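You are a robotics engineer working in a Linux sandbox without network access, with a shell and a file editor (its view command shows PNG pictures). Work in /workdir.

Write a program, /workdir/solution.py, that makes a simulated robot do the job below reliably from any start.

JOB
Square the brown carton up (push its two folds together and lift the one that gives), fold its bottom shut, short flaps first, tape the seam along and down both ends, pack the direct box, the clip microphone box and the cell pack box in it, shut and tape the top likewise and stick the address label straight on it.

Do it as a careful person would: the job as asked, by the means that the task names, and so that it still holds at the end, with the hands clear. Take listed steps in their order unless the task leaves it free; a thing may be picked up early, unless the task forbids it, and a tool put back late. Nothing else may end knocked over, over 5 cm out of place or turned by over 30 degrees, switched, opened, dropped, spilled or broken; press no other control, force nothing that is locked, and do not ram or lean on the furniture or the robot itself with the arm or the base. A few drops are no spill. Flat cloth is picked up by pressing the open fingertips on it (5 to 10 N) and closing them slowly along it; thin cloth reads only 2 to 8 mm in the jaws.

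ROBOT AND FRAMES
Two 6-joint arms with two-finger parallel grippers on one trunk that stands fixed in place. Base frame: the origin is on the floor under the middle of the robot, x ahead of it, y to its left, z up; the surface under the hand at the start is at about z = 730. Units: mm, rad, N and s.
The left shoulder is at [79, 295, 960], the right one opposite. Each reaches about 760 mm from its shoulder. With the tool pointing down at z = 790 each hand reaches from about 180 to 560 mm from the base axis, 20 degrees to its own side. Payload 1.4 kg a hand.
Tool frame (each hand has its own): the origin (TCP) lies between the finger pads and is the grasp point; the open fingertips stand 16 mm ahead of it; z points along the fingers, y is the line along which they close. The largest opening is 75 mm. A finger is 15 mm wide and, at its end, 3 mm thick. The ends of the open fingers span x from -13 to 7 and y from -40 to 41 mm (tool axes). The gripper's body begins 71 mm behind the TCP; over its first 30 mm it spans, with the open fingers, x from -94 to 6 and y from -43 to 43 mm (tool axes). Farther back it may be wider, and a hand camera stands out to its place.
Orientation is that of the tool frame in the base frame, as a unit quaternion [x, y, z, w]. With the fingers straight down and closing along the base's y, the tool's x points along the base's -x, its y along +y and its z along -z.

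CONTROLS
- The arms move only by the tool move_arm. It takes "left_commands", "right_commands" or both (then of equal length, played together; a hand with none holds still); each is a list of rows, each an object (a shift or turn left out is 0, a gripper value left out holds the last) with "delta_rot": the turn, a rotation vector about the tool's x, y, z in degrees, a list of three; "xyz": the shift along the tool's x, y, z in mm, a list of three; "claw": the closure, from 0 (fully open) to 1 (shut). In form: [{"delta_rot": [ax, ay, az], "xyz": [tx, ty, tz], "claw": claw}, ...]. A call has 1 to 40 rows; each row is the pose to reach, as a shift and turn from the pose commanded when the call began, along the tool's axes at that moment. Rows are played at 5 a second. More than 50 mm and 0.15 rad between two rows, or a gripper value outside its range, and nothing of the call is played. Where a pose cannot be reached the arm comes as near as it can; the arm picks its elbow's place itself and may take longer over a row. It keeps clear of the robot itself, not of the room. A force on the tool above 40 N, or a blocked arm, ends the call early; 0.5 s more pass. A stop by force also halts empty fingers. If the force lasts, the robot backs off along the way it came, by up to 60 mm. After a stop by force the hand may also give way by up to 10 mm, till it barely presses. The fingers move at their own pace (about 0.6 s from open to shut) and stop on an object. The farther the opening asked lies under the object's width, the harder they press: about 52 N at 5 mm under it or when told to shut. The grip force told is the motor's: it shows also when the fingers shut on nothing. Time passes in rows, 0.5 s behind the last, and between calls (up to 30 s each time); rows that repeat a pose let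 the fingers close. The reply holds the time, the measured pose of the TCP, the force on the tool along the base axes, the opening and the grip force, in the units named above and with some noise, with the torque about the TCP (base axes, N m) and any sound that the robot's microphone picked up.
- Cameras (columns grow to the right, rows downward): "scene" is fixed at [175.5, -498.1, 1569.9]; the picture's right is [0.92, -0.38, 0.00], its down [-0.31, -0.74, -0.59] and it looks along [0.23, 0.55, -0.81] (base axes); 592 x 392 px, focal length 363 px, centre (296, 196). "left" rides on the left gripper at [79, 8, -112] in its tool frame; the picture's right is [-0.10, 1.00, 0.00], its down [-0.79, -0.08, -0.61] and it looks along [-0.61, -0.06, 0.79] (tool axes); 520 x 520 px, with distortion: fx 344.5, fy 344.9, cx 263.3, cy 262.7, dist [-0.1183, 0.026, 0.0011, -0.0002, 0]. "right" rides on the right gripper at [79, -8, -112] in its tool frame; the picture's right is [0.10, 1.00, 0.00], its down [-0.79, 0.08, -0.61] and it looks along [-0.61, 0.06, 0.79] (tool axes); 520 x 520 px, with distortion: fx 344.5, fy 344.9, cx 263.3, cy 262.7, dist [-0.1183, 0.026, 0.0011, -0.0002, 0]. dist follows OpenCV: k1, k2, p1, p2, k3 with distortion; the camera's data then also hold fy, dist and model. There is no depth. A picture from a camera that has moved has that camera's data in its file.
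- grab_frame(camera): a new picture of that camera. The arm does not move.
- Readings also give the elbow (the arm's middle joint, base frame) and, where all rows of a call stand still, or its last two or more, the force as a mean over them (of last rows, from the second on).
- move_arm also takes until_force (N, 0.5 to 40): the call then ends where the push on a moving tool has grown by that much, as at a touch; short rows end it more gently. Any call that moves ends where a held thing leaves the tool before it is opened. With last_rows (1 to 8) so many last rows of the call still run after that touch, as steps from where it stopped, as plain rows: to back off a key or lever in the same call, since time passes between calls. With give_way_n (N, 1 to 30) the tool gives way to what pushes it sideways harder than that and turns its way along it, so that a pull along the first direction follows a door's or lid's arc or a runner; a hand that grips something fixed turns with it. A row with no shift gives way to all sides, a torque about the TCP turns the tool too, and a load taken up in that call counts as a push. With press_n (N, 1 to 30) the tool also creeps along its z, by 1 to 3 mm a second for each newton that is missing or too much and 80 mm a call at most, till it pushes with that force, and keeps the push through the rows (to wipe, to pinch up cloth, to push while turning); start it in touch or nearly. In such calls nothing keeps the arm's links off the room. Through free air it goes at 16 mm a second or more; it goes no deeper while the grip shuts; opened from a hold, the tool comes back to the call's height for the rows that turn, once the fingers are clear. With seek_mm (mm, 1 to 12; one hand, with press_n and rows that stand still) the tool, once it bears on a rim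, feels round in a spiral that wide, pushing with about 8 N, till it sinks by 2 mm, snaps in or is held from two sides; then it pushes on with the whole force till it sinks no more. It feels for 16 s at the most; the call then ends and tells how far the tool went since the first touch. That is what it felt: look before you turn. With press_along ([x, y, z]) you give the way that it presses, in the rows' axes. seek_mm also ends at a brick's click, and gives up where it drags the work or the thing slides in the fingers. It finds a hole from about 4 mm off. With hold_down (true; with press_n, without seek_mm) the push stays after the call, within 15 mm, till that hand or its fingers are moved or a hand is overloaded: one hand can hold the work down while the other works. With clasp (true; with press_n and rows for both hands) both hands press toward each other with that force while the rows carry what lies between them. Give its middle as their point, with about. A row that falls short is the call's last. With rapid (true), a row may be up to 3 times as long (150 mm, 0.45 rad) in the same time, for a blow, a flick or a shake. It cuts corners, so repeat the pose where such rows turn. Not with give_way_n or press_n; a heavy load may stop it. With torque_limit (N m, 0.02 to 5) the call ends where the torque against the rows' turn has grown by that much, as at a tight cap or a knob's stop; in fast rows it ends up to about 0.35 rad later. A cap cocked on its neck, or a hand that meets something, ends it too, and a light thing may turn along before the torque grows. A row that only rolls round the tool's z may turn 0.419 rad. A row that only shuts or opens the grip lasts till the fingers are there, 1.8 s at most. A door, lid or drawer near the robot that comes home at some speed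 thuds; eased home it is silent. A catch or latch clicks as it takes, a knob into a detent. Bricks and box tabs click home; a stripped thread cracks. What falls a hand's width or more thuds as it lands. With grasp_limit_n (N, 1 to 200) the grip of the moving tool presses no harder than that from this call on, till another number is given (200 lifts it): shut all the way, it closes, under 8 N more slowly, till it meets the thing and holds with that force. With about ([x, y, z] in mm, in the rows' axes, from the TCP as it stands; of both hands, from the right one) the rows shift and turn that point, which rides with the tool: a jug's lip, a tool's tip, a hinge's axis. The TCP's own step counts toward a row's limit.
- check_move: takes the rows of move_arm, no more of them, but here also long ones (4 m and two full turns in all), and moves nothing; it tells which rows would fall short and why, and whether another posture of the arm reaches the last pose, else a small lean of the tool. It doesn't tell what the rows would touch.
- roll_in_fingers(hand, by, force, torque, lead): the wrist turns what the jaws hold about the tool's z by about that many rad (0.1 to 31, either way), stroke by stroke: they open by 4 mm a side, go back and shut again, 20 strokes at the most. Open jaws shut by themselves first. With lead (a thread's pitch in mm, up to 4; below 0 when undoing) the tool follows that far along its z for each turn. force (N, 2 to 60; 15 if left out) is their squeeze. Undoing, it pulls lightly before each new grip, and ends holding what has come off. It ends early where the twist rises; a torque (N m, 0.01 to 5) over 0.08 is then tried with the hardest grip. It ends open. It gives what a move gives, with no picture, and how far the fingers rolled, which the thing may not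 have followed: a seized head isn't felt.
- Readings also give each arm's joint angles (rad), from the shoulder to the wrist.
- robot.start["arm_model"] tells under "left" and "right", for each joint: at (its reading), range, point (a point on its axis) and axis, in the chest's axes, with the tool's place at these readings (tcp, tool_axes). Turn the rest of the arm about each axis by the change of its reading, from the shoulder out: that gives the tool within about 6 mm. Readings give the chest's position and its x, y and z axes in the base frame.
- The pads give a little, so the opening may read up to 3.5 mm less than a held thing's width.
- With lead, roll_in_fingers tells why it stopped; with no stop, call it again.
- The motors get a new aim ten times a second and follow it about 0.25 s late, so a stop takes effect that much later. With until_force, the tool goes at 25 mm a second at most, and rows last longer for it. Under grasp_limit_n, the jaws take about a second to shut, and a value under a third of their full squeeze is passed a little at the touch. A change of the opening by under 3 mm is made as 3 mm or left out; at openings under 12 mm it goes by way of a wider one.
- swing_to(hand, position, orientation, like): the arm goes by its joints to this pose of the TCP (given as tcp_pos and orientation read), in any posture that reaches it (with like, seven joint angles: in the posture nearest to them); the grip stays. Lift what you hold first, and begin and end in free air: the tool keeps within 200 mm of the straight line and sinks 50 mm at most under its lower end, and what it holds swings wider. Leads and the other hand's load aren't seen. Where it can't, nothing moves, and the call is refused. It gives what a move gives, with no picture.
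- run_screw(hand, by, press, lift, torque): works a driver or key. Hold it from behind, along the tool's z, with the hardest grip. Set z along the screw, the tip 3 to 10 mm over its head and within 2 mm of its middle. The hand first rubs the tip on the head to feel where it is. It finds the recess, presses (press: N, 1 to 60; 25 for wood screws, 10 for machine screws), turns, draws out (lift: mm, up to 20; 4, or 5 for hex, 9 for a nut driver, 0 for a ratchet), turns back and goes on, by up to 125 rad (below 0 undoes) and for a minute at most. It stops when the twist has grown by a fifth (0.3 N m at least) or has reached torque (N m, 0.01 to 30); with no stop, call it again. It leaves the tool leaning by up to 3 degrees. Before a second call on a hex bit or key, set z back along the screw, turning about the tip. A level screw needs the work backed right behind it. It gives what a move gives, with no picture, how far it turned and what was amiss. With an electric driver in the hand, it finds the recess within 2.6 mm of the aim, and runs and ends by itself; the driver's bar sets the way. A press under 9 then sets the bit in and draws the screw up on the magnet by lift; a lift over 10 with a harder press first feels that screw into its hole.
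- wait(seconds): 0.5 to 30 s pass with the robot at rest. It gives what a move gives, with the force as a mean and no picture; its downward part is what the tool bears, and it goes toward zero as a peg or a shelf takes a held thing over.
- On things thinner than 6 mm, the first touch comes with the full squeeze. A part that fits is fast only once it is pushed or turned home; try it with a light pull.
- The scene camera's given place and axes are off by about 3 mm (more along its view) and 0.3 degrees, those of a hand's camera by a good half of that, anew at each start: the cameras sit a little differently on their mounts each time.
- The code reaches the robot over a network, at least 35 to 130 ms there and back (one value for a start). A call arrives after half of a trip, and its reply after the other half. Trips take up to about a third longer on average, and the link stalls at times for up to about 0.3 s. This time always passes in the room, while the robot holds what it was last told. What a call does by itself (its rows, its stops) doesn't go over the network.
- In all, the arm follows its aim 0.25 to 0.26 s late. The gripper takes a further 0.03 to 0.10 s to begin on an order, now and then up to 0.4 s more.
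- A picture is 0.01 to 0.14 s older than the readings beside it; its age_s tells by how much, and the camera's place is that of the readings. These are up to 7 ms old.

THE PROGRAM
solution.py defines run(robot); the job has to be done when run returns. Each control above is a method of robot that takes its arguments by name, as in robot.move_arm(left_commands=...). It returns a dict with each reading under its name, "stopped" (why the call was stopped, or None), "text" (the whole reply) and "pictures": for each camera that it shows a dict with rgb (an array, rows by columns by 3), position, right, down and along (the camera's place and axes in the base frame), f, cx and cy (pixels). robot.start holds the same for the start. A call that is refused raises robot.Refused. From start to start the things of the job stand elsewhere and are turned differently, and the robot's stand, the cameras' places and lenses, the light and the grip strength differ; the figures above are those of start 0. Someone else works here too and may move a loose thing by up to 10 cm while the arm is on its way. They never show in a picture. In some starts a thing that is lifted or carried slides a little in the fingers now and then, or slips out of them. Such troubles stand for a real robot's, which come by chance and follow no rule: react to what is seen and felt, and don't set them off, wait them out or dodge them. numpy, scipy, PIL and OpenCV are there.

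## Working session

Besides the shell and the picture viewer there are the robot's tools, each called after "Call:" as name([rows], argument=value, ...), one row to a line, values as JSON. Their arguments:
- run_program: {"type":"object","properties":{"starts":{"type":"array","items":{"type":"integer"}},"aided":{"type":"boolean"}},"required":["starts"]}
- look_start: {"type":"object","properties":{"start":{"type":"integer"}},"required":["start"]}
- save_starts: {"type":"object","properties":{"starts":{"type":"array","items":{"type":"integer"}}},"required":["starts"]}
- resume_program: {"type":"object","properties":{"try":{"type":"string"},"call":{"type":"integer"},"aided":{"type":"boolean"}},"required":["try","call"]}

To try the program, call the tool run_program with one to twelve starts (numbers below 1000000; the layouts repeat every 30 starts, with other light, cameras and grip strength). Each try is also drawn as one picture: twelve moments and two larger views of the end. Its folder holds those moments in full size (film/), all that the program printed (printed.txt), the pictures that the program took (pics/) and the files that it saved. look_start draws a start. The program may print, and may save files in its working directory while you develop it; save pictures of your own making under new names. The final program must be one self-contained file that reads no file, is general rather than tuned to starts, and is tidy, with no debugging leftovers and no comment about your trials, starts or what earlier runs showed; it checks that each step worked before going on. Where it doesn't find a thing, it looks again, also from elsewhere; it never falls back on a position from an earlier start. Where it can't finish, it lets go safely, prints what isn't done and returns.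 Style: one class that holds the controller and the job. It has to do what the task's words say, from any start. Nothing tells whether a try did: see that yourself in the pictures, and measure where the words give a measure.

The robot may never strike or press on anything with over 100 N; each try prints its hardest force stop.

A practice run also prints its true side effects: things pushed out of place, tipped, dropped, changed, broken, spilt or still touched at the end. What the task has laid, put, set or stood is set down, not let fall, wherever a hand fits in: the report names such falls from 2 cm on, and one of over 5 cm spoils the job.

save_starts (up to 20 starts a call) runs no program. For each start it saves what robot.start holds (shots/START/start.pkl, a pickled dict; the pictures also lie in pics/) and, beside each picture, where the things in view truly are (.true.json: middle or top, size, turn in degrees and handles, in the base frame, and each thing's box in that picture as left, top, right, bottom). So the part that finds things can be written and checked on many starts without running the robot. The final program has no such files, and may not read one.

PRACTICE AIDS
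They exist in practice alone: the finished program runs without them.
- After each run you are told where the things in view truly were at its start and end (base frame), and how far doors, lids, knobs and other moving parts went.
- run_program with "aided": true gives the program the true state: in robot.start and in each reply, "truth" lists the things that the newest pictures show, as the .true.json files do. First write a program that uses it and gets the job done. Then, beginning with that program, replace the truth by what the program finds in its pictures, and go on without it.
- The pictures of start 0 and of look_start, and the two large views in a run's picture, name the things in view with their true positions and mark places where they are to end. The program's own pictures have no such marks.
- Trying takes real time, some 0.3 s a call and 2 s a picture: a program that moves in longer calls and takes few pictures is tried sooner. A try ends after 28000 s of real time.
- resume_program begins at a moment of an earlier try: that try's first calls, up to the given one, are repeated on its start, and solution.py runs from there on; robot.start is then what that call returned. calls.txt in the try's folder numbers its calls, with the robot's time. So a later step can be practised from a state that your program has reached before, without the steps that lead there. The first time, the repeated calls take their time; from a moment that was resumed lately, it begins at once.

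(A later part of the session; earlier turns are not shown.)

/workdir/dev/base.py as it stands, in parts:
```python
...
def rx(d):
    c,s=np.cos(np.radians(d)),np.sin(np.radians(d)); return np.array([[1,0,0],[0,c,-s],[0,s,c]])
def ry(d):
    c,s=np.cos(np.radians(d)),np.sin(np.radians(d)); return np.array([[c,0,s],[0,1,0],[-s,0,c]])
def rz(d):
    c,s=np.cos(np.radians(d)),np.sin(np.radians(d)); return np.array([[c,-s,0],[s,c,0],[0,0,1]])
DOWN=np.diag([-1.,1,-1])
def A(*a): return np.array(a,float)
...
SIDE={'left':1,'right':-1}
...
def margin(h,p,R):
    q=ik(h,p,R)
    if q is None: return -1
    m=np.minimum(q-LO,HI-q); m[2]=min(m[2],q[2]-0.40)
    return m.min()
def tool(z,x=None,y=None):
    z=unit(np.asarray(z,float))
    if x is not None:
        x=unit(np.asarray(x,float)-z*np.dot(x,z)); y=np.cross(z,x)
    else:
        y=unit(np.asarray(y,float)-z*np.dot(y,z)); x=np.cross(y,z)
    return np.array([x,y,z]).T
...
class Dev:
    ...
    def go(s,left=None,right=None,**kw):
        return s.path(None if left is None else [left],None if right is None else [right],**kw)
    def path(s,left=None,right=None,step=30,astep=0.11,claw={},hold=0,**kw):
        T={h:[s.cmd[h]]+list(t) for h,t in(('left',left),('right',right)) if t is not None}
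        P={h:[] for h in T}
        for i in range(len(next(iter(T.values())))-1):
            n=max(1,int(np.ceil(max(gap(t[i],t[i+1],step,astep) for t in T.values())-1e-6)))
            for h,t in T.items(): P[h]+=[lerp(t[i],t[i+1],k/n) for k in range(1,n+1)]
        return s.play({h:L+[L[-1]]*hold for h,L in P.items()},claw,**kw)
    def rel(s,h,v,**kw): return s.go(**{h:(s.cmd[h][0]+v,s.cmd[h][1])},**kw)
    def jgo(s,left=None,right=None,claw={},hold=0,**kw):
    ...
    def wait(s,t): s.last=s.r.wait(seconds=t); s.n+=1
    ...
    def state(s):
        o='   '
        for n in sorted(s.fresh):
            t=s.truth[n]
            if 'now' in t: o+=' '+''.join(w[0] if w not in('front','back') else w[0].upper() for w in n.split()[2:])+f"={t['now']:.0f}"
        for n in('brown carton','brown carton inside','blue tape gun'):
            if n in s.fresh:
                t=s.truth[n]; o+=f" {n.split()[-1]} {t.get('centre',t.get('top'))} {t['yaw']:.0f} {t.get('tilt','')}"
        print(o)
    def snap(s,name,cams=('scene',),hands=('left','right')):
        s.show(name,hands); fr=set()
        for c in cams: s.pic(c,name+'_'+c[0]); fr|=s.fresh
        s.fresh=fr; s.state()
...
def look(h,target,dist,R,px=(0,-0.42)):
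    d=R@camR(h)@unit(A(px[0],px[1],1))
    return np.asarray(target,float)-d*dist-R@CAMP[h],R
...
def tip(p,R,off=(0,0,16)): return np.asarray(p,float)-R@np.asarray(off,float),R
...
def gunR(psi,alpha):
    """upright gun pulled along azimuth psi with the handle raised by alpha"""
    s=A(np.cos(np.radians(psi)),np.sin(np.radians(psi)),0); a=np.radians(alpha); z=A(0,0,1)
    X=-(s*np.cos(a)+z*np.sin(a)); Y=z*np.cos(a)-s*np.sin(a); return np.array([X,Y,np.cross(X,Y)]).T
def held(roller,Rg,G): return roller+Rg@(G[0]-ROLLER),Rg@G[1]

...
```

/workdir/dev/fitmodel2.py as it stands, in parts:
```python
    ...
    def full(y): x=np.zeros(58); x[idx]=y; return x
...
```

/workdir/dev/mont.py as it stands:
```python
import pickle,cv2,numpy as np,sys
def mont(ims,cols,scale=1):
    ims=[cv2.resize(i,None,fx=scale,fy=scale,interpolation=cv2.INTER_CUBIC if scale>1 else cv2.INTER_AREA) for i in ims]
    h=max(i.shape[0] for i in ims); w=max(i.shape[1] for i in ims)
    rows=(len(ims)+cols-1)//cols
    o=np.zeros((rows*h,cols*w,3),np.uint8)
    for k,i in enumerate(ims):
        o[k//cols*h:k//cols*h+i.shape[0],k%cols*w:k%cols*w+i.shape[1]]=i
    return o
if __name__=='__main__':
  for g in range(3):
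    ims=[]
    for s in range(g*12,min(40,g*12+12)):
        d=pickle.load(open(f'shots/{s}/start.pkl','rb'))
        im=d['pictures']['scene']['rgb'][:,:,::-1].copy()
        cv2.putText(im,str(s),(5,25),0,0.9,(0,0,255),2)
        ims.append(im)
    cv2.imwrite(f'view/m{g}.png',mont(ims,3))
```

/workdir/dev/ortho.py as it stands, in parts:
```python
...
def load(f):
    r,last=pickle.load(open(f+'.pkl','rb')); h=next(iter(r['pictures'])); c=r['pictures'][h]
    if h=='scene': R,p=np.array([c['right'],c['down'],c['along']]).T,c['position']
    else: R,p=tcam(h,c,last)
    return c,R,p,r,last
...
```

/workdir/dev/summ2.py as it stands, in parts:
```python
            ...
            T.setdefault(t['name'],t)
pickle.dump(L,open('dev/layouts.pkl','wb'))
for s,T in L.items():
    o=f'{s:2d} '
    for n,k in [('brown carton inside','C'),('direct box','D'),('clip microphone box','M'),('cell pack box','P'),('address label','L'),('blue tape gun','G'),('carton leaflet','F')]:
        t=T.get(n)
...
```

View /workdir/view/a.png

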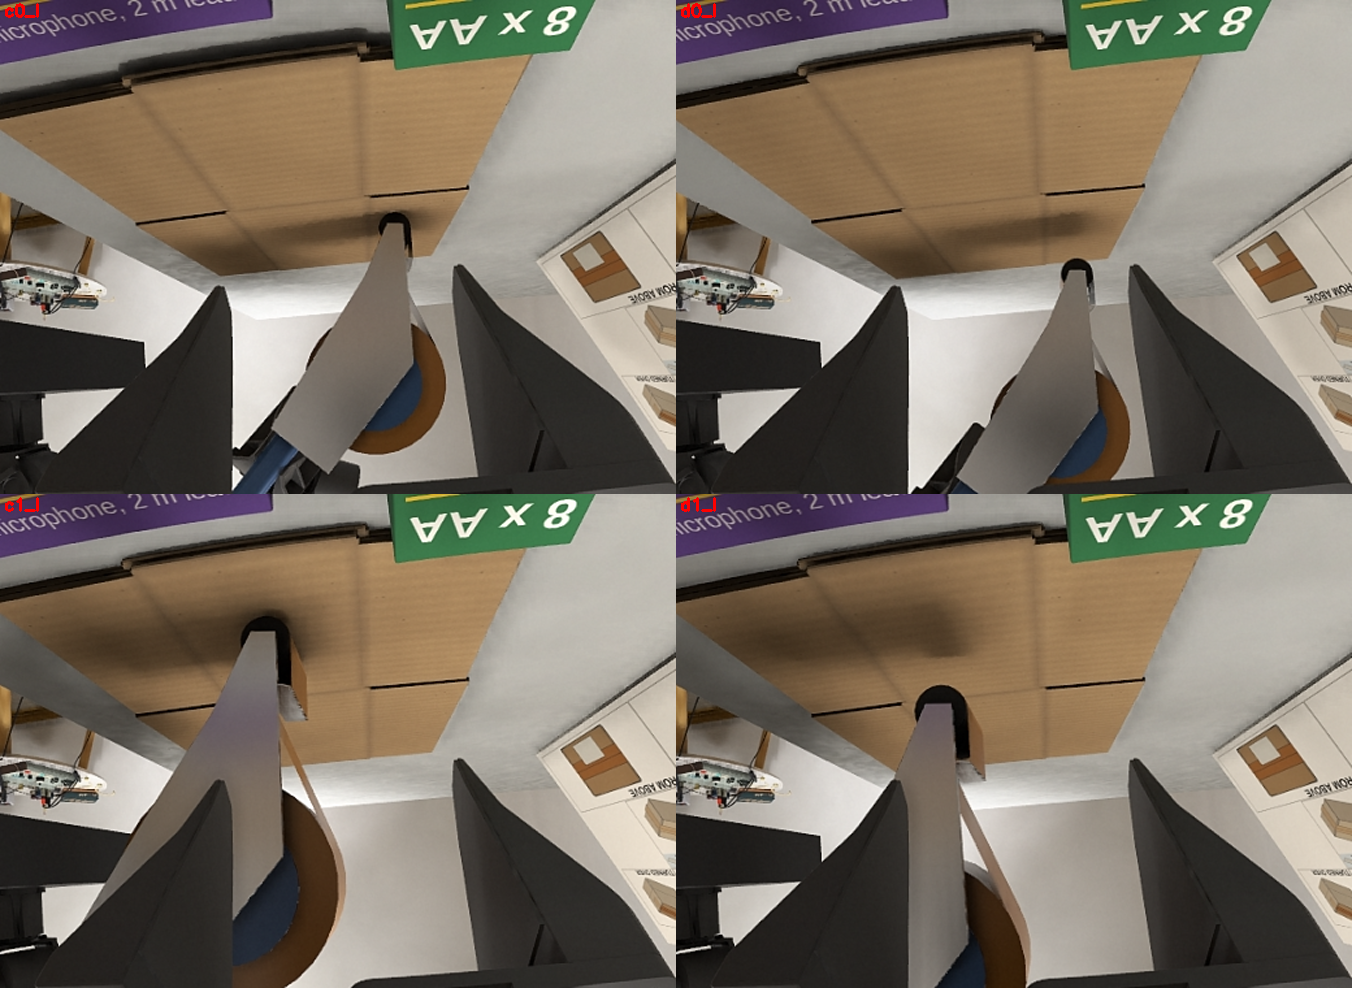

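```bash
cd /workdir && cat dev/summ2.py && cat > dev/plotlay.py <<'E'
import pickle,numpy as np,cv2,sys
sys.path.insert(0,'dev')
from mont import mont
L=pickle.load(open('dev/layouts.pkl','rb'))
print(type(L), list(L[16].keys()) if isinstance(L,dict) else None)
S=.27
def P(p): return (int((420-p[1])*S),int((960-p[0])*S))
def rect(im,c,l,w,yaw,col,fill=True):
    a=np.radians(yaw); u=np.array([np.cos(a),np.sin(a)]); v=np.array([-u[1],u[0]]); c=np.array(c[:2])
    q=np.array([P(c+i*l/2*u+j*w/2*v) for i,j in((1,1),(1,-1),(-1,-1),(-1,1))])
    cv2.fillPoly(im,[q],col) if fill else cv2.polylines(im,[q],True,col)
ims=[]
for k in range(30):
    T=L[k]; im=np.full((int(900*S),int(1120*S),3),255,np.uint8)
    for x in range(100,1000,100): cv2.line(im,P((x,420)),P((x,-700)),(225,225,225))
    for y in range(-700,500,100): cv2.line(im,P((0,y)),P((960,y)),(225,225,225) if y else (150,150,150))
    if 'brown carton inside' in T:
        t=T['brown carton inside']; a=np.radians(t['yaw']); u=np.array([np.cos(a),np.sin(a)]); v=np.array([-u[1],u[0]]); c=np.array(t['top'][:2])+45*v
        rect(im,c+70*u,340,242,t['yaw'],(120,170,210)); rect(im,c+70*u-86*v,340,70,t['yaw'],(60,110,160))
    for n,col in(('direct box',(0,120,255)),('clip microphone box',(160,40,120)),('cell pack box',(0,160,0)),('label feeder',(50,50,50)),('address label',(230,230,230)),('blue tape gun',(200,120,60)),('carton leaflet',(190,220,220))):
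        if n in T: t=T[n]; rect(im,t['centre'],t['size'][0],t['size'][1],t['yaw'],col)
    for s in(1,-1): cv2.circle(im,P((60,300*s)),int(574*S),(200,200,255))
    cv2.putText(im,str(k),(3,15),0,.5,(0,0,255),2); cv2.rectangle(im,(0,0),(im.shape[1]-1,im.shape[0]-1),(0,0,0)); ims.append(im)
cv2.imwrite('view/a.png',mont(ims,6))
E
python3 dev/plotlay.py
```

```text
import json,pickle,glob,os,numpy as np
L={}
for s in range(40):
    T=L.setdefault(s%30,{})
    for c in ['scene','left','right']:
        for t in json.load(open(f'shots/{s}/pics/000_{c}.true.json'))['things']:
            if s>=30 and t['name'] in T and 'centre' in t and t['centre']!=T[t['name']]['centre']: print('diff',s,t['name'],t['centre'],T[t['name']]['centre'])
            T.setdefault(t['name'],t)
pickle.dump(L,open('dev/layouts.pkl','wb'))
for s,T in L.items():
    o=f'{s:2d} '
    for n,k in [('brown carton inside','C'),('direct box','D'),('clip microphone box','M'),('cell pack box','P'),('address label','L'),('blue tape gun','G'),('carton leaflet','F')]:
        t=T.get(n)
        if t: 
            c=t.get('centre',t.get('top')); o+=f"{k}({c[0]:.0f},{c[1]:4.0f},{t['yaw']:4.0f}) "
        else: o+=k+'(---,----,----) '
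    print(o)
<class 'dict'> ['brown carton', 'direct box', 'brown carton inside', 'clip microphone box', 'cell pack box', 'address label', 'brown carton front bottom flap', 'brown carton left bottom flap', 'brown carton back bottom flap', 'brown carton left wall', 'brown carton back wall', 'brown carton left top flap', 'brown carton front top flap', 'brown carton back top flap', 'blue tape gun', 'label feeder']
```

View /workdir/view/a.png

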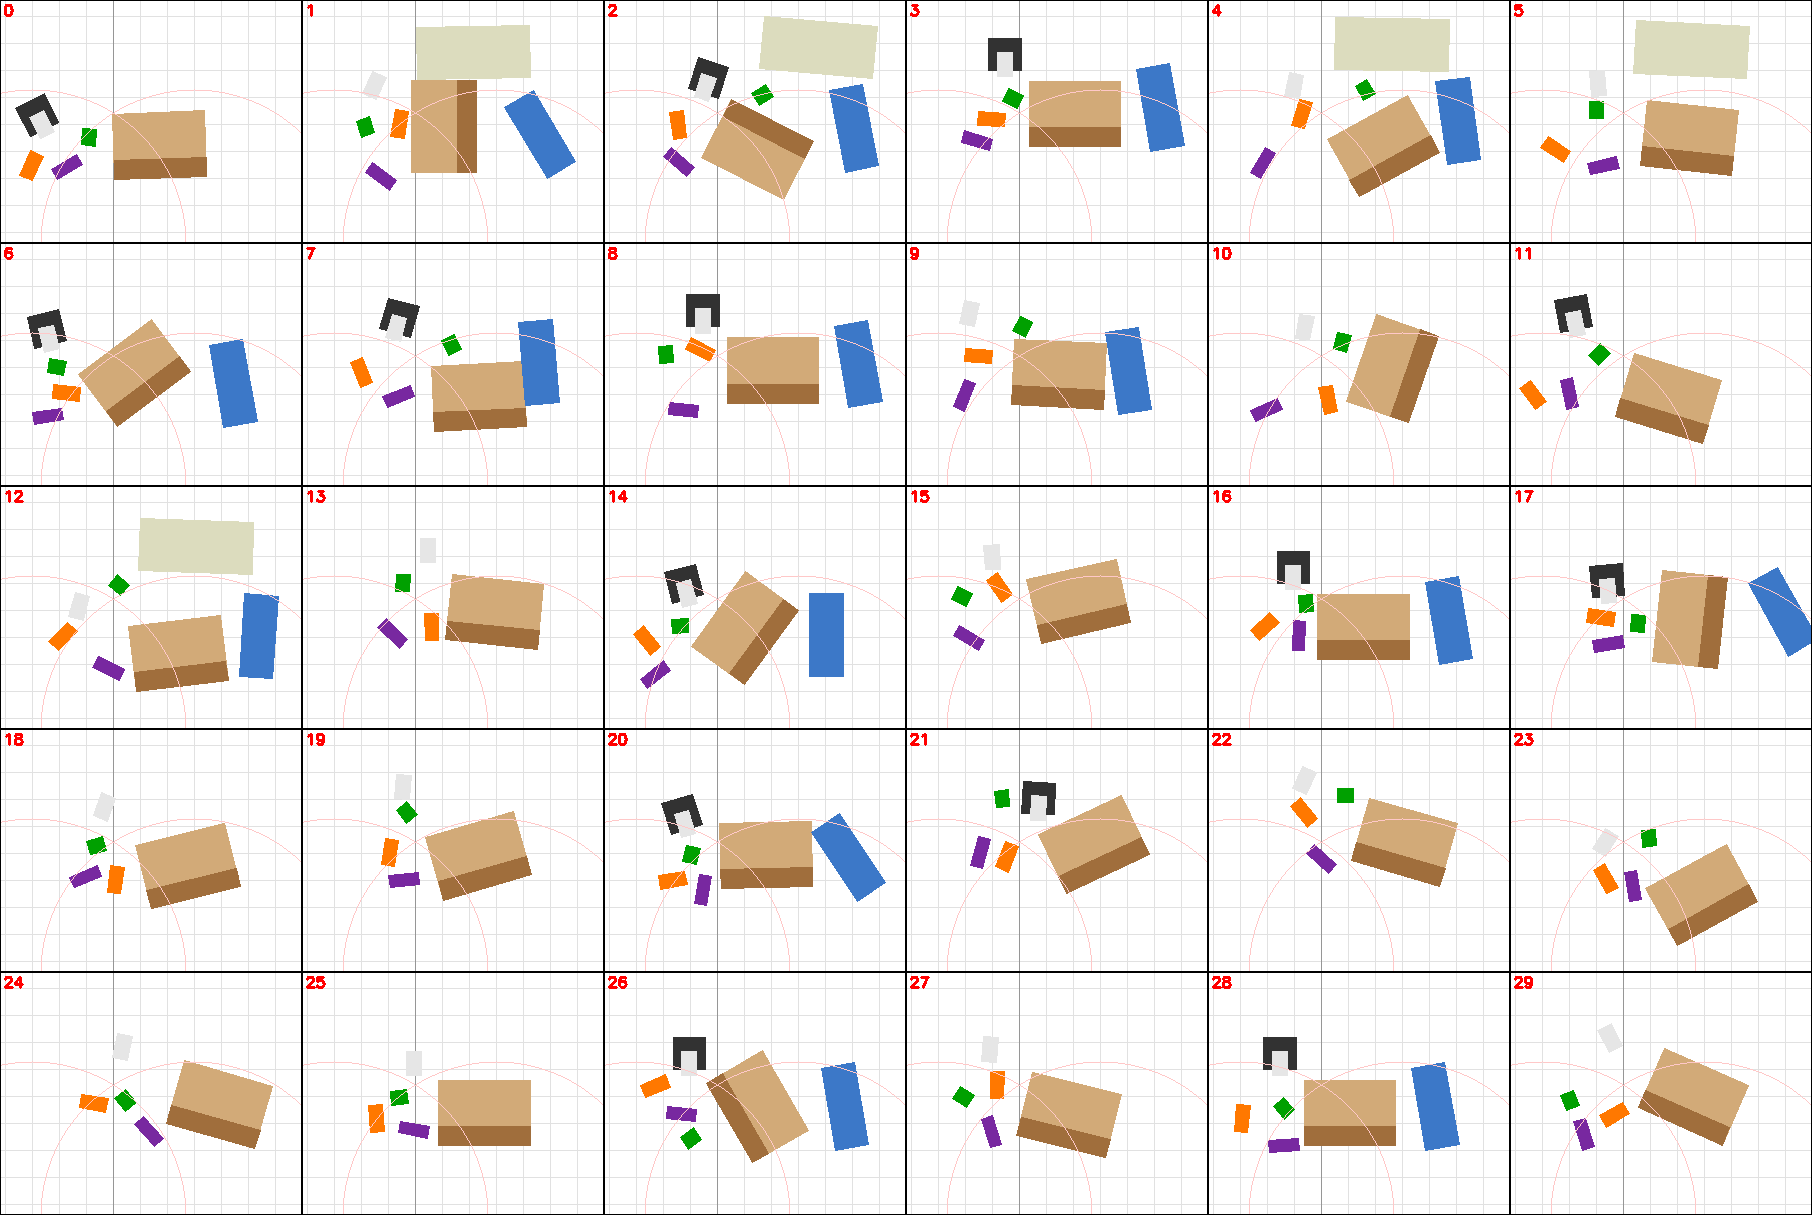

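```bash
cd /workdir && cat > dev/k1.py <<'E'
import sys; sys.path.insert(0,'dev')
from base import *
def G1(eps,X=-70): return (A(X,-17,-2),ry(-eps)@DOWN)
def G2(eps,X=-70): return (A(X,-17,-2),ry(-eps)@rz(180)@DOWN)
def poses(c,top,psi):
    s=A(np.cos(np.radians(psi)),np.sin(np.radians(psi)),0); c=A(c[0],c[1],top); z=A(0,0,1)
    return [(c-112*s-50*z,100),(c-112*s-50*z,85),(c-112*s+12*z,85),(c+12*z,60),(c+112*s+12*z,45),(c+112*s-50*z,45),(c+112*s-50*z,70)]
for name,G,psis in (('G1',G1,(180,160,140,200)),('G2',G2,(90,110,130,150,180))):
  for psi in psis:
    for eps in (0,20,40):
        o=f'{name} psi{psi} eps{eps:3d}: '
        for c in ((400,-50),(470,-50),(400,-130),(470,-130),(540,-130),(470,-200)):
            m=min(margin('right',*held(r,gunR(psi,al),G(eps))) for top in(902,832) for r,al in poses(c,top,psi))
            o+=f'{np.degrees(m):5.0f}'
        print(o)
L=pickle.load(open('dev/layouts.pkl','rb'))
for k,T in L.items():
    if 'blue tape gun' not in T: continue
    t=T['blue tape gun']; o=f"{k:2d} {t['centre'][:2]} {t['yaw']:4.0f} "
    for G in(G1,G2):
      for dy in ((0,) if G is G1 else (0,30,50)):
        for eps in(0,20,40):
            Rg=rz(t['yaw']+dy); g=G(eps); o+=f"{np.degrees(margin('right',A(*t['centre'])+Rg@g[0],Rg@g[1])):4.0f}"
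        o+=' |'
    print(o)
E
python3 dev/k1.py
```

```text
G1 psi180 eps  0:   -57  -57  -65  -57  -57  -60
G1 psi180 eps 20:   -57  -57  -57  -57  -57  -57
G1 psi180 eps 40:   -57  -57  -57  -57  -57  -57
G1 psi160 eps  0:   -57  -57  -75  -57  -57  -57
G1 psi160 eps 20:   -36  -31  -27  -23  -57  -57
G1 psi160 eps 40:   -37  -57  -33  -57  -57  -57
G1 psi140 eps  0:   -57  -57  -57  -57  -57  -57
G1 psi140 eps 20:   -48  -48  -44  -39  -40  -34
G1 psi140 eps 40:   -58  -49  -55  -42  -57  -34
G1 psi200 eps  0:   -58  -73  -57  -71  -60  -73
G1 psi200 eps 20:   -57  -57  -57  -57  -57  -57
G1 psi200 eps 40:   -57  -57  -57  -57  -57  -57
G2 psi90 eps  0:     7   14    5   19   25   20
G2 psi90 eps 20:   -57  -57  -57  -57  -57   22
G2 psi90 eps 40:   -57  -57  -57  -57  -57  -57
G2 psi110 eps  0:    19   26   16   24   29   16
G2 psi110 eps 20:    20   23   22   30   37   33
G2 psi110 eps 40:   -57  -57  -57  -57  -57   28
G2 psi130 eps  0:    18   20   10   11   15    6
G2 psi130 eps 20:    32   40   32   39   34   26
G2 psi130 eps 40:    22   22   30   17  -57  -57
G2 psi150 eps  0:     7    8   -2    3    6   -9
G2 psi150 eps 20:    30   26   13   14  -57  -57
G2 psi150 eps 40:     7  -57  -57  -57  -57  -57
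G2 psi180 eps  0:   -12  -57  -19  -57  -57  -69
G2 psi180 eps 20:   -57  -57  -57  -57  -57  -57
G2 psi180 eps 40:   -57  -57  -57  -57  -57  -57
 1 [462.0, -462.0]   31   44  55  50 |   6  13  18 |  36  35  24 |  33  11 -57 |
 2 [485.0, -507.0]   11   38  63  58 | -13  -9  -8 |  19  26  32 |  30  21 -57 |
 3 [562.0, -522.0]   10  -57  48  60 | -19 -16 -17 |  13  19  23 | -57 -57 -57 |
 4 [513.0, -507.0]    8   33  62  61 | -19 -15 -16 |  14  20  25 |  24  13 -57 |
 6 [440.0, -444.0]   10   51  55  39 | -18 -13 -11 |  15  23  30 |  35  42  32 |
 7 [517.0, -458.0]    5   37  68  54 | -29 -26 -27 |   5  11  15 |  26  32  30 |
 8 [512.0, -522.0]   10   31  59  58 | -15 -11 -11 |  17  23  29 |  13 -57 -57 |
 9 [486.0, -404.0]    9   46  61  42 | -29 -25 -26 |   5  12  17 |  26  33  41 |
12 [403.0, -539.0]   -4   49  58  42 | -19 -13 -12 |  15  22  29 |  34  40  30 |
14 [408.0, -405.0]    0   58  39  21 | -34 -30 -28 |   2  11  18 |  23  32  42 |
16 [462.0, -472.0]   10   45  64  48 | -17 -11 -10 |  16  24  30 |  36  35  23 |
17 [494.0, -592.0]   29   10  34  42 |  14  19  24 | -57 -57 -57 | -57 -57 -57 |
20 [484.0, -485.0]   34   38  51  47 |  10  16  21 |  32  23 -57 |  15 -57 -57 |
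26 [462.0, -472.0]   10   45  64  48 | -17 -11 -10 |  16  24  30 |  36  35  23 |
28 [462.0, -422.0]   10   49  57  40 | -24 -19 -18 |  11  18  24 |  30  38  36 |
```

```bash
cd /workdir
cat > dev/k2.py <<'E'
import sys; sys.path.insert(0,'dev')
from base import *
def clasp(h,c,theta,beta,side,half=100,yaw=0):
    s=SIDE[h]; t=np.radians(theta); b=np.radians(beta)
    u=A(np.sin(t),0,-np.cos(t)); n=A(0,-s,0); z=n*np.cos(b)+u*np.sin(b)
    R=rz(yaw)@tool(z,x=n*side)
    return tip(A(*c)-rz(yaw)@n*half,R)
for side in(1,-1):
  for beta in(30,40,50):
    for th in ((90,0),(100,10),(80,-10)):
      o=f'side{side:2d} beta{beta} th{th}'.ljust(32)
      for c in ((380,-60),(440,-60),(500,-60),(380,-120),(440,-120),(500,-120),(440,-180)):
        m=[min(margin(h,*clasp(h,(c[0],c[1],z),t,beta,side)) for t,z in((th[0],800),(th[0],851),((th[0]+th[1])/2,885),(th[1],860),(th[1],781))) for h in SIDE]
        o+=f'{np.degrees(m[0]):5.0f},{np.degrees(m[1]):3.0f}'
      print(o)
E
python3 dev/k2.py; cat runs/007_start16/log.txt | cut -c1-220 | tail -26; cat runs/007_start16/calls.txt | cut -c1-100 | tail -30
```

```text
side 1 beta30 th(90, 0)           -31,-33  -17,-19   -4, -5  -25,-29  -13,-16   -5, -3  -19,-11
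side 1 beta30 th(100, 10)         -39,-48  -25,-32  -12,-19  -32,-58  -20,-38   -8,-22  -14,-61
side 1 beta30 th(80, -10)         -22,-16   -8, -3    6, 10  -17,  7  -11, 11   -6,  4  -22,  1
side 1 beta40 th(90, 0)           -38,-42  -23,-26  -10,-12  -30,-38  -18,-23   -6,-10  -13,-18
side 1 beta40 th(100, 10)         -46,-54  -32,-39  -19,-25  -38,-57  -26,-41  -14,-26  -18,-45
side 1 beta40 th(80, -10)         -27,-26  -12,-11    1,  2  -21,-13   -8, -3   -1,  8  -15,  7
side 1 beta50 th(90, 0)           -43,-51  -28,-33  -15,-19  -34,-47  -21,-31   -9,-17  -13,-26
side 1 beta50 th(100, 10)         -52,-62  -38,-45  -24,-31  -43,-62  -31,-46  -19,-31  -22,-46
side 1 beta50 th(80, -10)         -31,-37  -16,-19   -3, -4  -22,-28  -10,-13    1, -0  -11, -1
side-1 beta30 th(90, 0)           -45,-57  -31,-38  -17,-23  -34,-54  -23,-37  -11,-22  -14,-32
side-1 beta30 th(100, 10)         -52,-66  -38,-49  -25,-34  -41,-74  -30,-54  -19,-38  -21,-74
side-1 beta30 th(80, -10)         -36,-44  -21,-24   -7, -9  -26,-27  -14,-14   -2, -2   -5,-17
side-1 beta40 th(90, 0)           -46,-63  -32,-44  -20,-28  -34,-63  -23,-44  -12,-28  -13,-40
side-1 beta40 th(100, 10)         -53,-71  -41,-54  -28,-39  -42,-74  -31,-57  -21,-41  -21,-60
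side-1 beta40 th(80, -10)         -35,-52  -21,-30   -8,-14  -23,-46  -12,-26   -2,-11   -3,-11
side-1 beta50 th(90, 0)           -43,-67  -32,-48  -20,-31  -30,-70  -21,-50  -11,-33  -11,-47
side-1 beta50 th(100, 10)         -52,-74  -41,-57  -29,-41  -40,-79  -31,-60  -21,-44  -20,-61
side-1 beta50 th(80, -10)         -31,-56  -19,-34   -7,-17  -17,-58   -9,-34    1,-17    2,-27
EXTRA {'stopped in row 7 (right hand)': "the force on the tool changed by as much as was asked; the commanded pose now lies on the row's line, as far along as the tool got"}
STOP stopped in row 7 (right hand): the force on the tool changed by as much as was asked; the commanded pose now lies on the row's line, as far along as the tool got
touch n=14 t=24.2 | r p=[ 439 -353  751] e=[0 0 0] er=0.0 F=[0 0 1] w=0.0
tip [ 438.72 -343.63  738.13]
s0 n=16 t=26.9 | l p=[438  23 745] e=[ 0  2 -0] er=0.1 F=[-2  1  1] w=0.0 | r p=[ 438 -336  750] e=[-0 -2 -3] er=0.2 F=[ 2 -1 -1] w=0.0
    Bbf=0 Btf=0 Bw=178 Fbf=0 Ftf=0 lbf=0 ltf=0 lw=2 carton [438.0, -85.0, 732.0] -90 0 inside [394.0, -85.0, 804.0] -90  gun [462.0, -472.0, 759.0] 10 0
s5 n=18 t=28.6 | l p=[438  24 744] e=[ 0  3 -1] er=0.2 F=[-2  2  1] w=0.0 | r p=[ 439 -333  762] e=[ 1 -4 -3] er=0.8 F=[ 2 -2 -2] w=0.0
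    Bbf=0 Btf=0 Bw=178 Fbf=-0 Ftf=-0 lbf=0 ltf=0 lw=2 carton [438.0, -83.0, 735.0] -90 2 inside [394.0, -81.0, 807.0] -90  gun [462.0, -472.0, 759.0] 10 0
s10 n=20 t=30.0 | l p=[438  24 744] e=[ 0  3 -1] er=0.3 F=[-1  2  2] w=0.0 | r p=[ 439 -332  772] e=[ 1 -5 -4] er=1.5 F=[ 1 -3 -1] w=0.0
    Bbf=0 Btf=0 Bw=178 Fbf=-0 Ftf=-0 lbf=0 ltf=0 lw=2 carton [439.0, -83.0, 738.0] -90 4 inside [394.0, -78.0, 810.0] -90  gun [462.0, -472.0, 759.0] 10 0
s20 n=22 t=31.8 | l p=[438  24 744] e=[ 0  3 -1] er=0.4 F=[-1  3  2] w=0.0 | r p=[ 440 -328  791] e=[  2 -10  -6] er=3.1 F=[ 2 -5 -1] w=0.0
    Bbf=0 Btf=0 Bw=178 Fbf=-0 Ftf=-0 lbf=0 ltf=0 lw=2 carton [439.0, -82.0, 744.0] -90 7 inside [394.0, -73.0, 815.0] -90  gun [462.0, -472.0, 759.0] 10 0
s35 n=24 t=34.0 | l p=[438  26 744] e=[-0  5 -1] er=0.7 F=[-0  5  4] w=0.0 | r p=[ 442 -319  817] e=[  4 -18 -10] er=5.3 F=[ 0 -8  1] w=0.0
    Bbf=0 Btf=0 Bw=178 Fbf=-0 Ftf=-0 lbf=0 ltf=0 lw=2 carton [439.0, -78.0, 751.0] -89 11 inside [394.0, -65.0, 822.0] -89  gun [462.0, -472.0, 759.0] 10 0
s50 n=26 t=36.2 | l p=[437  29 742] e=[-1  8 -3] er=1.7 F=[0 4 3] w=0.0 | r p=[ 440 -293  844] e=[  2 -14  -9] er=4.3 F=[ 0 -6  1] w=0.0
    Bbf=0 Btf=0 Bw=143 Fbf=-0 Ftf=-0 lbf=0 ltf=0 lw=37 rbf=-0 carton [439.0, -77.0, 736.0] -90 3 inside [394.0, -74.0, 808.0] -90  gun [462.0, -472.0, 759.0] 10 0
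s70 n=28 t=38.8 | l p=[437  29 742] e=[-1  8 -3] er=1.7 F=[0 4 3] w=0.0 | r p=[ 438 -247  872] e=[ 0 -7 -3] er=2.1 F=[ 1 -4  3] w=0.0
    Bbf=0 Btf=0 Bw=115 Fbf=0 Ftf=-0 lbf=0 ltf=0 lw=65 rbf=-0 carton [438.0, -78.0, 732.0] -90 0 inside [393.0, -78.0, 804.0] -90 
s90 n=30 t=41.4 | l p=[437  29 742] e=[-1  8 -3] er=1.7 F=[0 4 3] w=0.0 | r p=[ 438 -195  885] e=[0 0 2] er=0.5 F=[ 0 -2  5] w=0.0
    Bbf=0 Btf=0 Bw=92 Fbf=0 Ftf=-0 lbf=0 ltf=0 lw=88 rbf=-0 rtf=-0 carton [437.0, -78.0, 733.0] -90 1 inside [393.0, -79.0, 805.0] -90 
s105 n=32 t=43.6 | l p=[438  30 743] e=[-0  9 -3] er=1.7 F=[1 6 3] w=0.0 | r p=[ 436 -164  880] e=[-2 -3  2] er=0.6 F=[-0 -4  5] w=0.0
    Bbf=0 Btf=0 Bw=71 Fbf=0 Ftf=-0 lbf=0 ltf=3 lw=109 rbf=-0 rtf=-0 carton [435.0, -96.0, 735.0] -92 2 inside [390.0, -97.0, 807.0] -92 
s200 n=34 t=46.2 | l p=[438  25 744] e=[-0  4 -2] er=0.8 F=[-1  1  0] w=0.0 | r p=[ 435 -239  881] e=[-3  3  3] er=1.7 F=[-4  0  4] w=0.0
    Bbf=0 Btf=0 Bw=103 Fbf=0 Ftf=0 lbf=0 ltf=1 lw=77 rbf=-0 carton [434.0, -96.0, 732.0] -92 0 inside [390.0, -95.0, 803.0] -92 
s201 n=36 t=51.9 | l p=[438  25 743] e=[-0  4 -2] er=0.8 F=[-1  1  1] w=0.0 | r p=[ 435 -239  881] e=[-3  3  3] er=1.7 F=[-2 -0  3] w=0.0
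    Bbf=0 Btf=0 Bw=103 Fbf=0 Ftf=0 lbf=0 ltf=1 lw=77 rbf=-0 carton [434.0, -96.0, 732.0] -92 0 inside [390.0, -95.0, 803.0] -92 
8 11.2 s grab_frame
9 14.3 s move_arm
10 17.7 s move_arm
11 19.1 s move_arm
12 21.6 s move_arm
13 22.3 s move_arm
14 24.2 s move_arm
15 25.0 s move_arm
16 26.9 s move_arm
17 27.0 s grab_frame
18 28.6 s move_arm
19 28.6 s grab_frame
20 30.0 s move_arm
21 30.0 s grab_frame
22 31.8 s move_arm
23 31.8 s grab_frame
24 34.0 s move_arm
25 34.0 s grab_frame
26 36.2 s move_arm
27 36.2 s grab_frame
28 38.8 s move_arm
29 38.9 s grab_frame
30 41.4 s move_arm
31 41.5 s grab_frame
32 43.6 s move_arm
33 43.7 s grab_frame
34 46.2 s move_arm
35 46.3 s grab_frame
36 51.9 s wait
37 51.9 s grab_frame
```

```bash
cd /workdir && cat > dev/k3.py <<'E'
import sys; sys.path.insert(0,'dev')
from base import *
# feasible pitch range (0=down, 90=forward) for TCP at radial distance r, height z
print('z\\r  '+''.join(f'{r:10d}' for r in range(250,751,50)))
for z in (745,800,850,900,950,1000,1050,1100):
    o=f'{z:5d}'
    for r in range(250,751,50):
        ok=[p for p in range(-90,150,2) if margin('left',A(60+r,300,z),ry(-p)@DOWN)>0.03]
        o+=f'{ok[0]:6d}:{ok[-1]:3d}' if ok else '         -'
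    print(o)
E
python3 dev/k3.py; sed -i 's/for th in ((90,0),(100,10),(80,-10)):/for th in ((75,-15),(65,-25),(55,-35)):/; s/for beta in(30,40,50)/for beta in(25,35,45)/' dev/k2.py; python3 dev/k2.py
```

```text
z\r         250       300       350       400       450       500       550       600       650       700       750
  745   -50: 44   -40: 56   -30: 60   -20: 66    -8: 72     4: 76    16: 84    28: 90    40:100    54:112         -
  800   -46: 46   -36: 60   -26: 68   -18: 72    -8: 76     4: 82    16: 86    28: 94    40:102    54:120    74:102
  850   -40: 52   -30: 62   -22: 74   -14: 78    -4: 82     8: 86    20: 90    30: 96    42:104    56:126    74:110
  900   -30: 62   -22: 70   -16: 82    -8: 84     0: 88    12: 90    22: 96    34:100    46:108    58:120    74:116
  950   -18: 74   -14: 78    -8: 90     0: 92     6: 94    16: 96    28:100    38:106    50:112    62:122    78:122
 1000    -6: 88    -2: 90     2:100     8:100    14:100    22:102    34:106    44:110    54:116    66:128    82:124
 1050     6:100     8:100    12:108    16:106    22:108    30:108    40:112    50:116    60:122    72:134    88:126
 1100    20:110    20:114    22:116    24:114    30:114    38:116    48:118    56:122    66:128    78:146    96:126
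side 1 beta25 th(75, -15)         -15, -1   -0, 11    5, 12  -23,  6  -17,  7  -12, -5  -30, -6
side 1 beta25 th(65, -25)          -5, 15    1, 13    5, -0  -26,  8  -19, -1  -13,-16  -35,-13
side 1 beta25 th(55, -35)          -3, 13    2,  3    6,-13  -29,  1  -20, -9  -14,-57  -39,-20
side 1 beta35 th(75, -15)         -19,-12   -5,  1    8, 13  -14, 10   -7, 12   -3, -1  -19, -0
side 1 beta35 th(65, -25)          -8,  7    7, 12   10, -2  -13, 10   -8,  1   -3,-15  -21,-10
side 1 beta35 th(55, -35)           4, 11    7,  0    5,-19  -13,  2   -7, -9   -2,-57  -21,-19
side 1 beta45 th(75, -15)         -23,-23   -8, -7    5,  7  -16, -9   -3,  3    1,  1  -13,  4
side 1 beta45 th(65, -25)          -9, -3    6, 10   10, -6   -7, 11   -2,  1    2,-18  -13, -8
side 1 beta45 th(55, -35)           4,  9    8, -3  -57,-57   -6,  1   -2,-11  -57,-57  -11,-20
side-1 beta25 th(75, -15)         -30,-29  -15,-11   -1,  3  -22, -8   -9, -1    3,-11   -2,-59
side-1 beta25 th(65, -25)         -18, -8   -3,  6   11,-12  -11,-10    1, -9   13,-57    7,-50
side-1 beta25 th(55, -35)          -4,  5   11, -8    5,-57    0,-12   12,-21   12,-57   17,-42
side-1 beta35 th(75, -15)         -30,-40  -15,-19   -2, -3  -19,-25   -8, -9    3, -6    1, -6
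side-1 beta35 th(65, -25)         -15,-19   -1,  1    7,-57   -6,  4    5, -6   -6,-57   12,-17
side-1 beta35 th(55, -35)           2,  4   13,-10  -57,-57    8, -6   19,-21  -57,-57   22,-34
side-1 beta45 th(75, -15)         -26,-47  -13,-24   -1, -7  -13,-43   -4,-20    5, -5    5, -6
side-1 beta45 th(65, -25)          -9,-24    3, -3  -57,-57    2,-15   11, -5  -57,-57   10,-14
side-1 beta45 th(55, -35)          10,  2   -4,-15  -57,-57   18, -6  -57,-23  -57,-57  -57,-35
```

```bash
cd /workdir && cat > dev/k2.py <<'E'
import sys; sys.path.insert(0,'dev')
from base import *
def clasp(h,c,phi,beta,half=100,yaw=0):
    """phi: direction of the camera side (0 down, 90 forward, 180 up); beta>0: tool points toward that side"""
    s=SIDE[h]; t=np.radians(phi); b=np.radians(beta)
    u=A(np.sin(t),0,-np.cos(t)); n=A(0,-s,0); z=n*np.cos(b)+u*np.sin(b)
    R=rz(yaw)@tool(z,x=u*np.cos(b)-n*np.sin(b))
    return tip(A(*c)-rz(yaw)@n*half,R)
if __name__=='__main__':
  PH=range(-180,180,20)
  print(' '*26+''.join(f'{p:8d}' for p in PH))
  for c,yaw in (((440,0,850),0),((440,-100,800),0),((440,-100,850),0),((440,-100,800),-13),((440,-100,870),-13),((500,-100,850),-11),((380,-100,850),-15),((440,-170,850),-21)):
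    for h in SIDE:
        o=f'{c} {yaw:3d} {h[0]}'.ljust(26)
        for p in PH:
            m,b=max((margin(h,*clasp(h,c,p,b,100,yaw)),b) for b in range(-44,45,4))
            o+=f'{np.degrees(m):4.0f}@{b:3d}' if m>0 else '       .'
        print(o)
E
python3 dev/k2.py
```

```text
                              -180    -160    -140    -120    -100     -80     -60     -40     -20       0      20      40      60      80     100     120     140     160
(440, 0, 850)   0 l         22@-24  23@-24  24@-24  25@-28   9@-12   0@  0   0@  0  11@ 16  28@ 32  44@ 44  48@ 44  34@ 28  21@ 40       .       .   4@ -8  17@-20  23@-28
(440, 0, 850)   0 r         22@-24  23@-24  24@-24  25@-28   9@-12   0@  0   0@  0  11@ 16  28@ 32  44@ 44  48@ 44  34@ 28  21@ 40       .       .   4@ -8  17@-20  23@-28
(440, -100, 800)   0 l       0@-44   3@-44   8@-40  14@-44   5@  0  10@  4  10@  4  22@ 32  39@ 44  48@ 44  57@ 44  42@ 44  15@ 44       .   2@ -8   4@-32   4@-44   1@-44
(440, -100, 800)   0 r      41@-44  39@-44  36@-44  30@-44   9@-24       .       .       .  16@ 44  28@ 44  28@ 44  28@ 44  20@ 32       .       .       .       .  19@-44
(440, -100, 850)   0 l       0@-44   3@-44   8@-40  15@-36   9@  0  11@  0  11@  0  20@ 32  36@ 40  48@ 44  59@ 44  43@ 44  27@ 44       .   7@ -8       .   4@-44   1@-44
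(440, -100, 850)   0 r      37@-44  39@-44  36@-44  32@-44  13@-28       .       .       .   7@ 44  28@ 44  28@ 44  28@ 44  21@ 36   7@ 20       .       .       .  12@-40
(440, -100, 800) -13 l      22@-28  22@-24  23@-24  25@-28  16@-16   6@ -8   1@  0   4@  8  21@ 24  43@ 44  46@ 44  43@ 44  24@ 20   5@  4   0@  0       .   9@-12  22@-28
(440, -100, 800) -13 r      27@-32  27@-32  27@-32  16@-20   1@ -4       .   1@  4  19@ 24  38@ 44  44@ 44  33@ 44  22@ 20   3@  8       .       .  11@-12  24@-28  27@-32
(440, -100, 870) -13 l      22@-28  22@-24  23@-24  25@-28  21@-24   8@ -8   3@ -4   3@  8  16@ 20  37@ 40  46@ 44  43@ 44  38@ 44  11@ 12   1@  0       .   7@-12  20@-24
(440, -100, 870) -13 r      27@-32  27@-32  27@-32  26@-28   5@ -8       .       .  12@ 16  29@ 36  44@ 44  40@ 44  23@ 24  17@ 16       .       .   5@ -8  18@-20  27@-32
(500, -100, 850) -11 l      21@-28  22@-28  23@-28  25@-28  26@-28  13@-16   6@ -8   1@  4   6@  8  30@ 32  45@ 44  42@ 44  37@ 44  16@ 16   6@  4       .   5@ -8  12@-16
(500, -100, 850) -11 r      27@-32  27@-32  27@-32  28@-32  12@-16       .       .   3@  8  24@ 28  43@ 44  44@ 44  36@ 32  24@ 24   2@  4       .       .  11@-12  27@-32
(380, -100, 850) -15 l      22@-28  22@-24  23@-24  25@-28  13@-16   4@ -4   1@  0   8@ 12  24@ 28  44@ 44  47@ 44  41@ 36  27@ 44   1@  4       .   4@ -8  13@-16  22@-28
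(380, -100, 850) -15 r      29@-32  26@-28  20@-24  13@-20       .       .   6@  8  21@ 28  39@ 44  41@ 44  23@ 44  11@ 12   1@  4       .   4@ -4  15@-16  27@-28  29@-32
(440, -170, 850) -21 l      22@-24  23@-28  24@-28  25@-28  27@-28  16@-16   8@ -8   2@ -4   2@  4  23@ 24  43@ 44  41@ 44  37@ 44  19@ 16   5@  4       .       .   6@ -8
(440, -170, 850) -21 r      33@-36  33@-36  27@-32  22@-32   5@-12       .       .   8@ 20  30@ 36  43@ 44  33@ 44  19@ 24  13@ 16       .       .   3@ -8  17@-16  32@-36
```

```bash
cd /workdir && cat >> dev/base.py <<'E'
def carton(d):
    """centre, axes (U toward left wall, V toward back, H toward top), shear angle from truth"""
    T={n:d.truth[n] for n in d.fresh}; a=90
    for n,f in(('left wall',lambda v:v),('right wall',lambda v:v),('back wall',lambda v:180-v)):
        if 'brown carton '+n in T: a=f(T['brown carton '+n]['now'])
    c,s=np.cos(np.radians(a)),np.sin(np.radians(a)); e=A(-c,s,0)
    W={'front':-70*e,'back':70*e,'left':A(100,0,0),'right':A(-100,0,0)}; M=[];P=[]
    for w,m in W.items():
        t=T.get('brown carton' if w=='front' else f'brown carton {w} wall')
        if t: M.append(m); P.append(t['centre'])
        for end,sg in(('top',1),('bottom',-1)):
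            t=T.get(f'brown carton {w} {end} flap')
            if t: M.append(m+A(0,0,sg*(51 if w in('front','back') else 47))); P.append(t['pivot'])
    M=np.array(M);P=np.array(P,float)
    if len(M)<3: return None
    R=Rot.align_vectors(P-P.mean(0),M-M.mean(0))[0].as_matrix(); return P.mean(0)-R@M.mean(0),R,a
def clasp(h,c,phi,beta,half=100,yaw=0):
    s=SIDE[h]; t=np.radians(phi); b=np.radians(beta)
    u=A(np.sin(t),0,-np.cos(t)); n=A(0,-s,0); z=n*np.cos(b)+u*np.sin(b)
    R=rz(yaw)@tool(z,x=u*np.cos(b)-n*np.sin(b))
    return tip(A(*c)-rz(yaw)@n*half,R,(6 if beta<0 else -9,0,16))
def cshow(d):
    k=carton(d)
    if k: print('    C',k[0].round(0),'U',k[1][:,0],'H',k[1][:,2],'a',k[2])
    return k
E
python3 - <<'E'
import re
s=open('/workdir/dev/base.py').read()
a=s.index("        for n in('brown carton','brown carton inside','blue tape gun'):"); b=s.index("        print(o)\n    def snap")
s=s[:a]+"""        k=carton(s)
        if k: o+=f" C{k[0].round(0)} U{k[1][:,0]} H{k[1][:,2]}".replace('. ',' ')
"""+s[b:]
open('/workdir/dev/base.py','w').write(s)
E
cat > dev/e7.py <<'E'

def run(robot):
    d=Dev(robot)
    RL=rx(-30)@DOWN; RR=rx(35)@DOWN
    d.jgo(left=tip(A(438,30,850),RL),right=tip(A(438,-345,850),RR),claw={'right':1,'left':1})
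    d.go(left=tip(A(438,30,750),RL),right=tip(A(438,-345,750),RR))
    d.go(left=tip(A(438,28,732),RL),right=tip(A(438,-343,734),RR),step=6)
    d.go(left=tip(A(438,13,732),RL),right=tip(A(438,-324,734),RR),step=4,hold=2)
    def arc(a,r): return A(438,-186-r*np.cos(np.radians(a)),734+r*np.sin(np.radians(a)))
    d.path(right=[tip(arc(a,136-min(a,20)*.3),RR) for a in range(5,96,5)],step=7,hold=2); d.snap('s0')
    d.rel('right',A(0,-70,0),step=10); d.rel('right',A(0,0,50),hold=2); d.snap('s1')
    d.jgo(left=tip(A(438,35,760),RL)); d.jgo(left=look('left',A(380,-80,800),260,rz(-50)@ry(-30)@DOWN,(0,-.3)))
    for top in(110,120,130,138):
        d.snap('t',('scene',)); c,R,a=carton(d); foot=c-70*(R@A(-np.cos(np.radians(a)),np.sin(np.radians(a)),0))
        def P(a,r): return tip(foot+R@A(-40-r*np.cos(np.radians(a)),r*np.sin(np.radians(a))+2,0),DOWN)
        d.jgo(right=(P(a,140)[0]+A(0,0,30),DOWN),claw={'right':0.3}); d.go(right=P(a,140),step=8)
        d.path(right=[(P(b,140)[0]-A(0,0,8),DOWN) for b in np.linspace(a,top,12)],step=5,hold=2); d.snap(f'p{top}',('scene','left'),['right'])
        d.path(right=[(P(b,140)[0]+A(0,0,z),DOWN) for b,z in((top-15,-2),(top-30,10),(top-30,50))],step=6,hold=2); d.snap(f'q{top}',('scene',),['right'])
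        d.wait(10); d.snap(f'r{top}',('scene',),[])
E
cat dev/base.py dev/e7.py > solution.py
```

```text
(no output)
```

Call:
run_program(starts=[16], aided=true)

```text
start 16: the program ran to its end; ended at 145 s after 55 calls; force stops 0; side effects: none; picture: runs/013_start16/film.png
truly, at the start (base frame, mm): brown carton middle [438.0, -86.0, 732.0], turned -90.0 degrees; direct box middle [439.0, 210.0, 748.0], turned 133.0 degrees; brown carton inside top [393.0, -86.0, 803.0], turned -90.0 degrees; clip microphone box middle [405.0, 83.0, 746.0], turned -1.0 degrees; cell pack box middle [526.0, 56.0, 745.0], turned -176.0 degrees; address label middle [621.0, 104.0, 805.0], turned -90.0 degrees; brown carton front bottom flap middle [352.0, -86.0, 732.0], turned to 0.0 degrees (shut 90.0, open 0.0); brown carton left bottom flap middle [356.0, -56.0, 738.0], turned to 0.0 degrees (shut 90.0, open 0.0); brown carton back bottom flap middle [352.0, -226.0, 741.0], turned to 0.0 degrees (shut 90.0, open 0.0); brown carton left wall middle [438.0, -56.0, 738.0], turned to 2.0 degrees (shut 90.0, open 0.0); brown carton back wall middle [438.0, -226.0, 741.0], turned to 178.0 degrees (shut 90.0, open 0.0); brown carton left top flap middle [520.0, -56.0, 738.0], turned to 0.0 degrees (shut 90.0, open 0.0); brown carton front top flap middle [524.0, -86.0, 732.0], turned to 0.0 degrees (shut 90.0, open 0.0); brown carton back top flap middle [524.0, -226.0, 741.0], turned to 0.0 degrees (shut 90.0, open 0.0); blue tape gun middle [462.0, -472.0, 759.0], turned 10.0 degrees; label feeder middle [659.0, 104.0, 767.0], turned -90.0 degrees
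truly, at the end (base frame, mm): brown carton middle [437.0, -79.0, 732.0], turned -90.0 degrees; direct box middle [439.0, 210.0, 748.0], turned 133.0 degrees; brown carton inside top [392.0, -79.0, 803.0], turned -90.0 degrees; clip microphone box middle [405.0, 83.0, 746.0], turned -1.0 degrees; cell pack box middle [526.0, 56.0, 745.0], turned -176.0 degrees; address label middle [621.0, 104.0, 805.0], turned -90.0 degrees; brown carton left bottom flap middle [355.0, -40.0, 767.0], turned to 0.0 degrees (shut 90.0, open 0.0); brown carton left wall middle [437.0, -41.0, 767.0], turned to 26.6 degrees (shut 90.0, open 0.0); brown carton front bottom flap middle [350.0, -79.0, 732.0], turned to 0.0 degrees (shut 90.0, open 0.0); brown carton back wall middle [436.0, -204.0, 798.0], turned to 153.4 degrees (shut 90.0, open 0.0); brown carton left top flap middle [519.0, -41.0, 766.0], turned to 1.4 degrees (shut 90.0, open 0.0); brown carton back bottom flap middle [350.0, -204.0, 798.0], turned to 0.0 degrees (shut 90.0, open 0.0); brown carton back top flap middle [523.0, -204.0, 798.0], turned to 0.0 degrees (shut 90.0, open 0.0); brown carton front top flap middle [523.0, -79.0, 732.0], turned to 0.0 degrees (shut 90.0, open 0.0); brown carton right wall middle [436.0, -242.0, 763.0], turned to 26.6 degrees (shut 90.0, open 0.0); brown carton right bottom flap middle [354.0, -242.0, 763.0], turned to -0.0 degrees (shut 90.0, open 0.0)
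truly, parts that move: brown carton front bottom flap turns from 90 (shut) to 0 (open) degrees: 0 at the start, 0 to 0 on the way, 0 at the end; brown carton left bottom flap turns from 90 (shut) to 0 (open) degrees: 0 at the start, 0 to 0 on the way, 0 at the end; brown carton back bottom flap turns from 90 (shut) to 0 (open) degrees: 0 at the start, 0 to 0 on the way, 0 at the end; brown carton left wall turns from 90 (shut) to 0 (open) degrees: 2 at the start, 2 to 93.3 on the way, 26.6 at the end; brown carton back wall turns from 90 (shut) to 0 (open) degrees: 178 at the start, 86.7 to 178 on the way, 153.4 at the end; brown carton left top flap turns from 90 (shut) to 0 (open) degrees: 0 at the start, 0 to 2.8 on the way, 1.4 at the end; brown carton front top flap turns from 90 (shut) to 0 (open) degrees: 0 at the start, 0 to 0 on the way, 0 at the end; brown carton back top flap turns from 90 (shut) to 0 (open) degrees: 0 at the start, 0 to 0 on the way, 0 at the end
```

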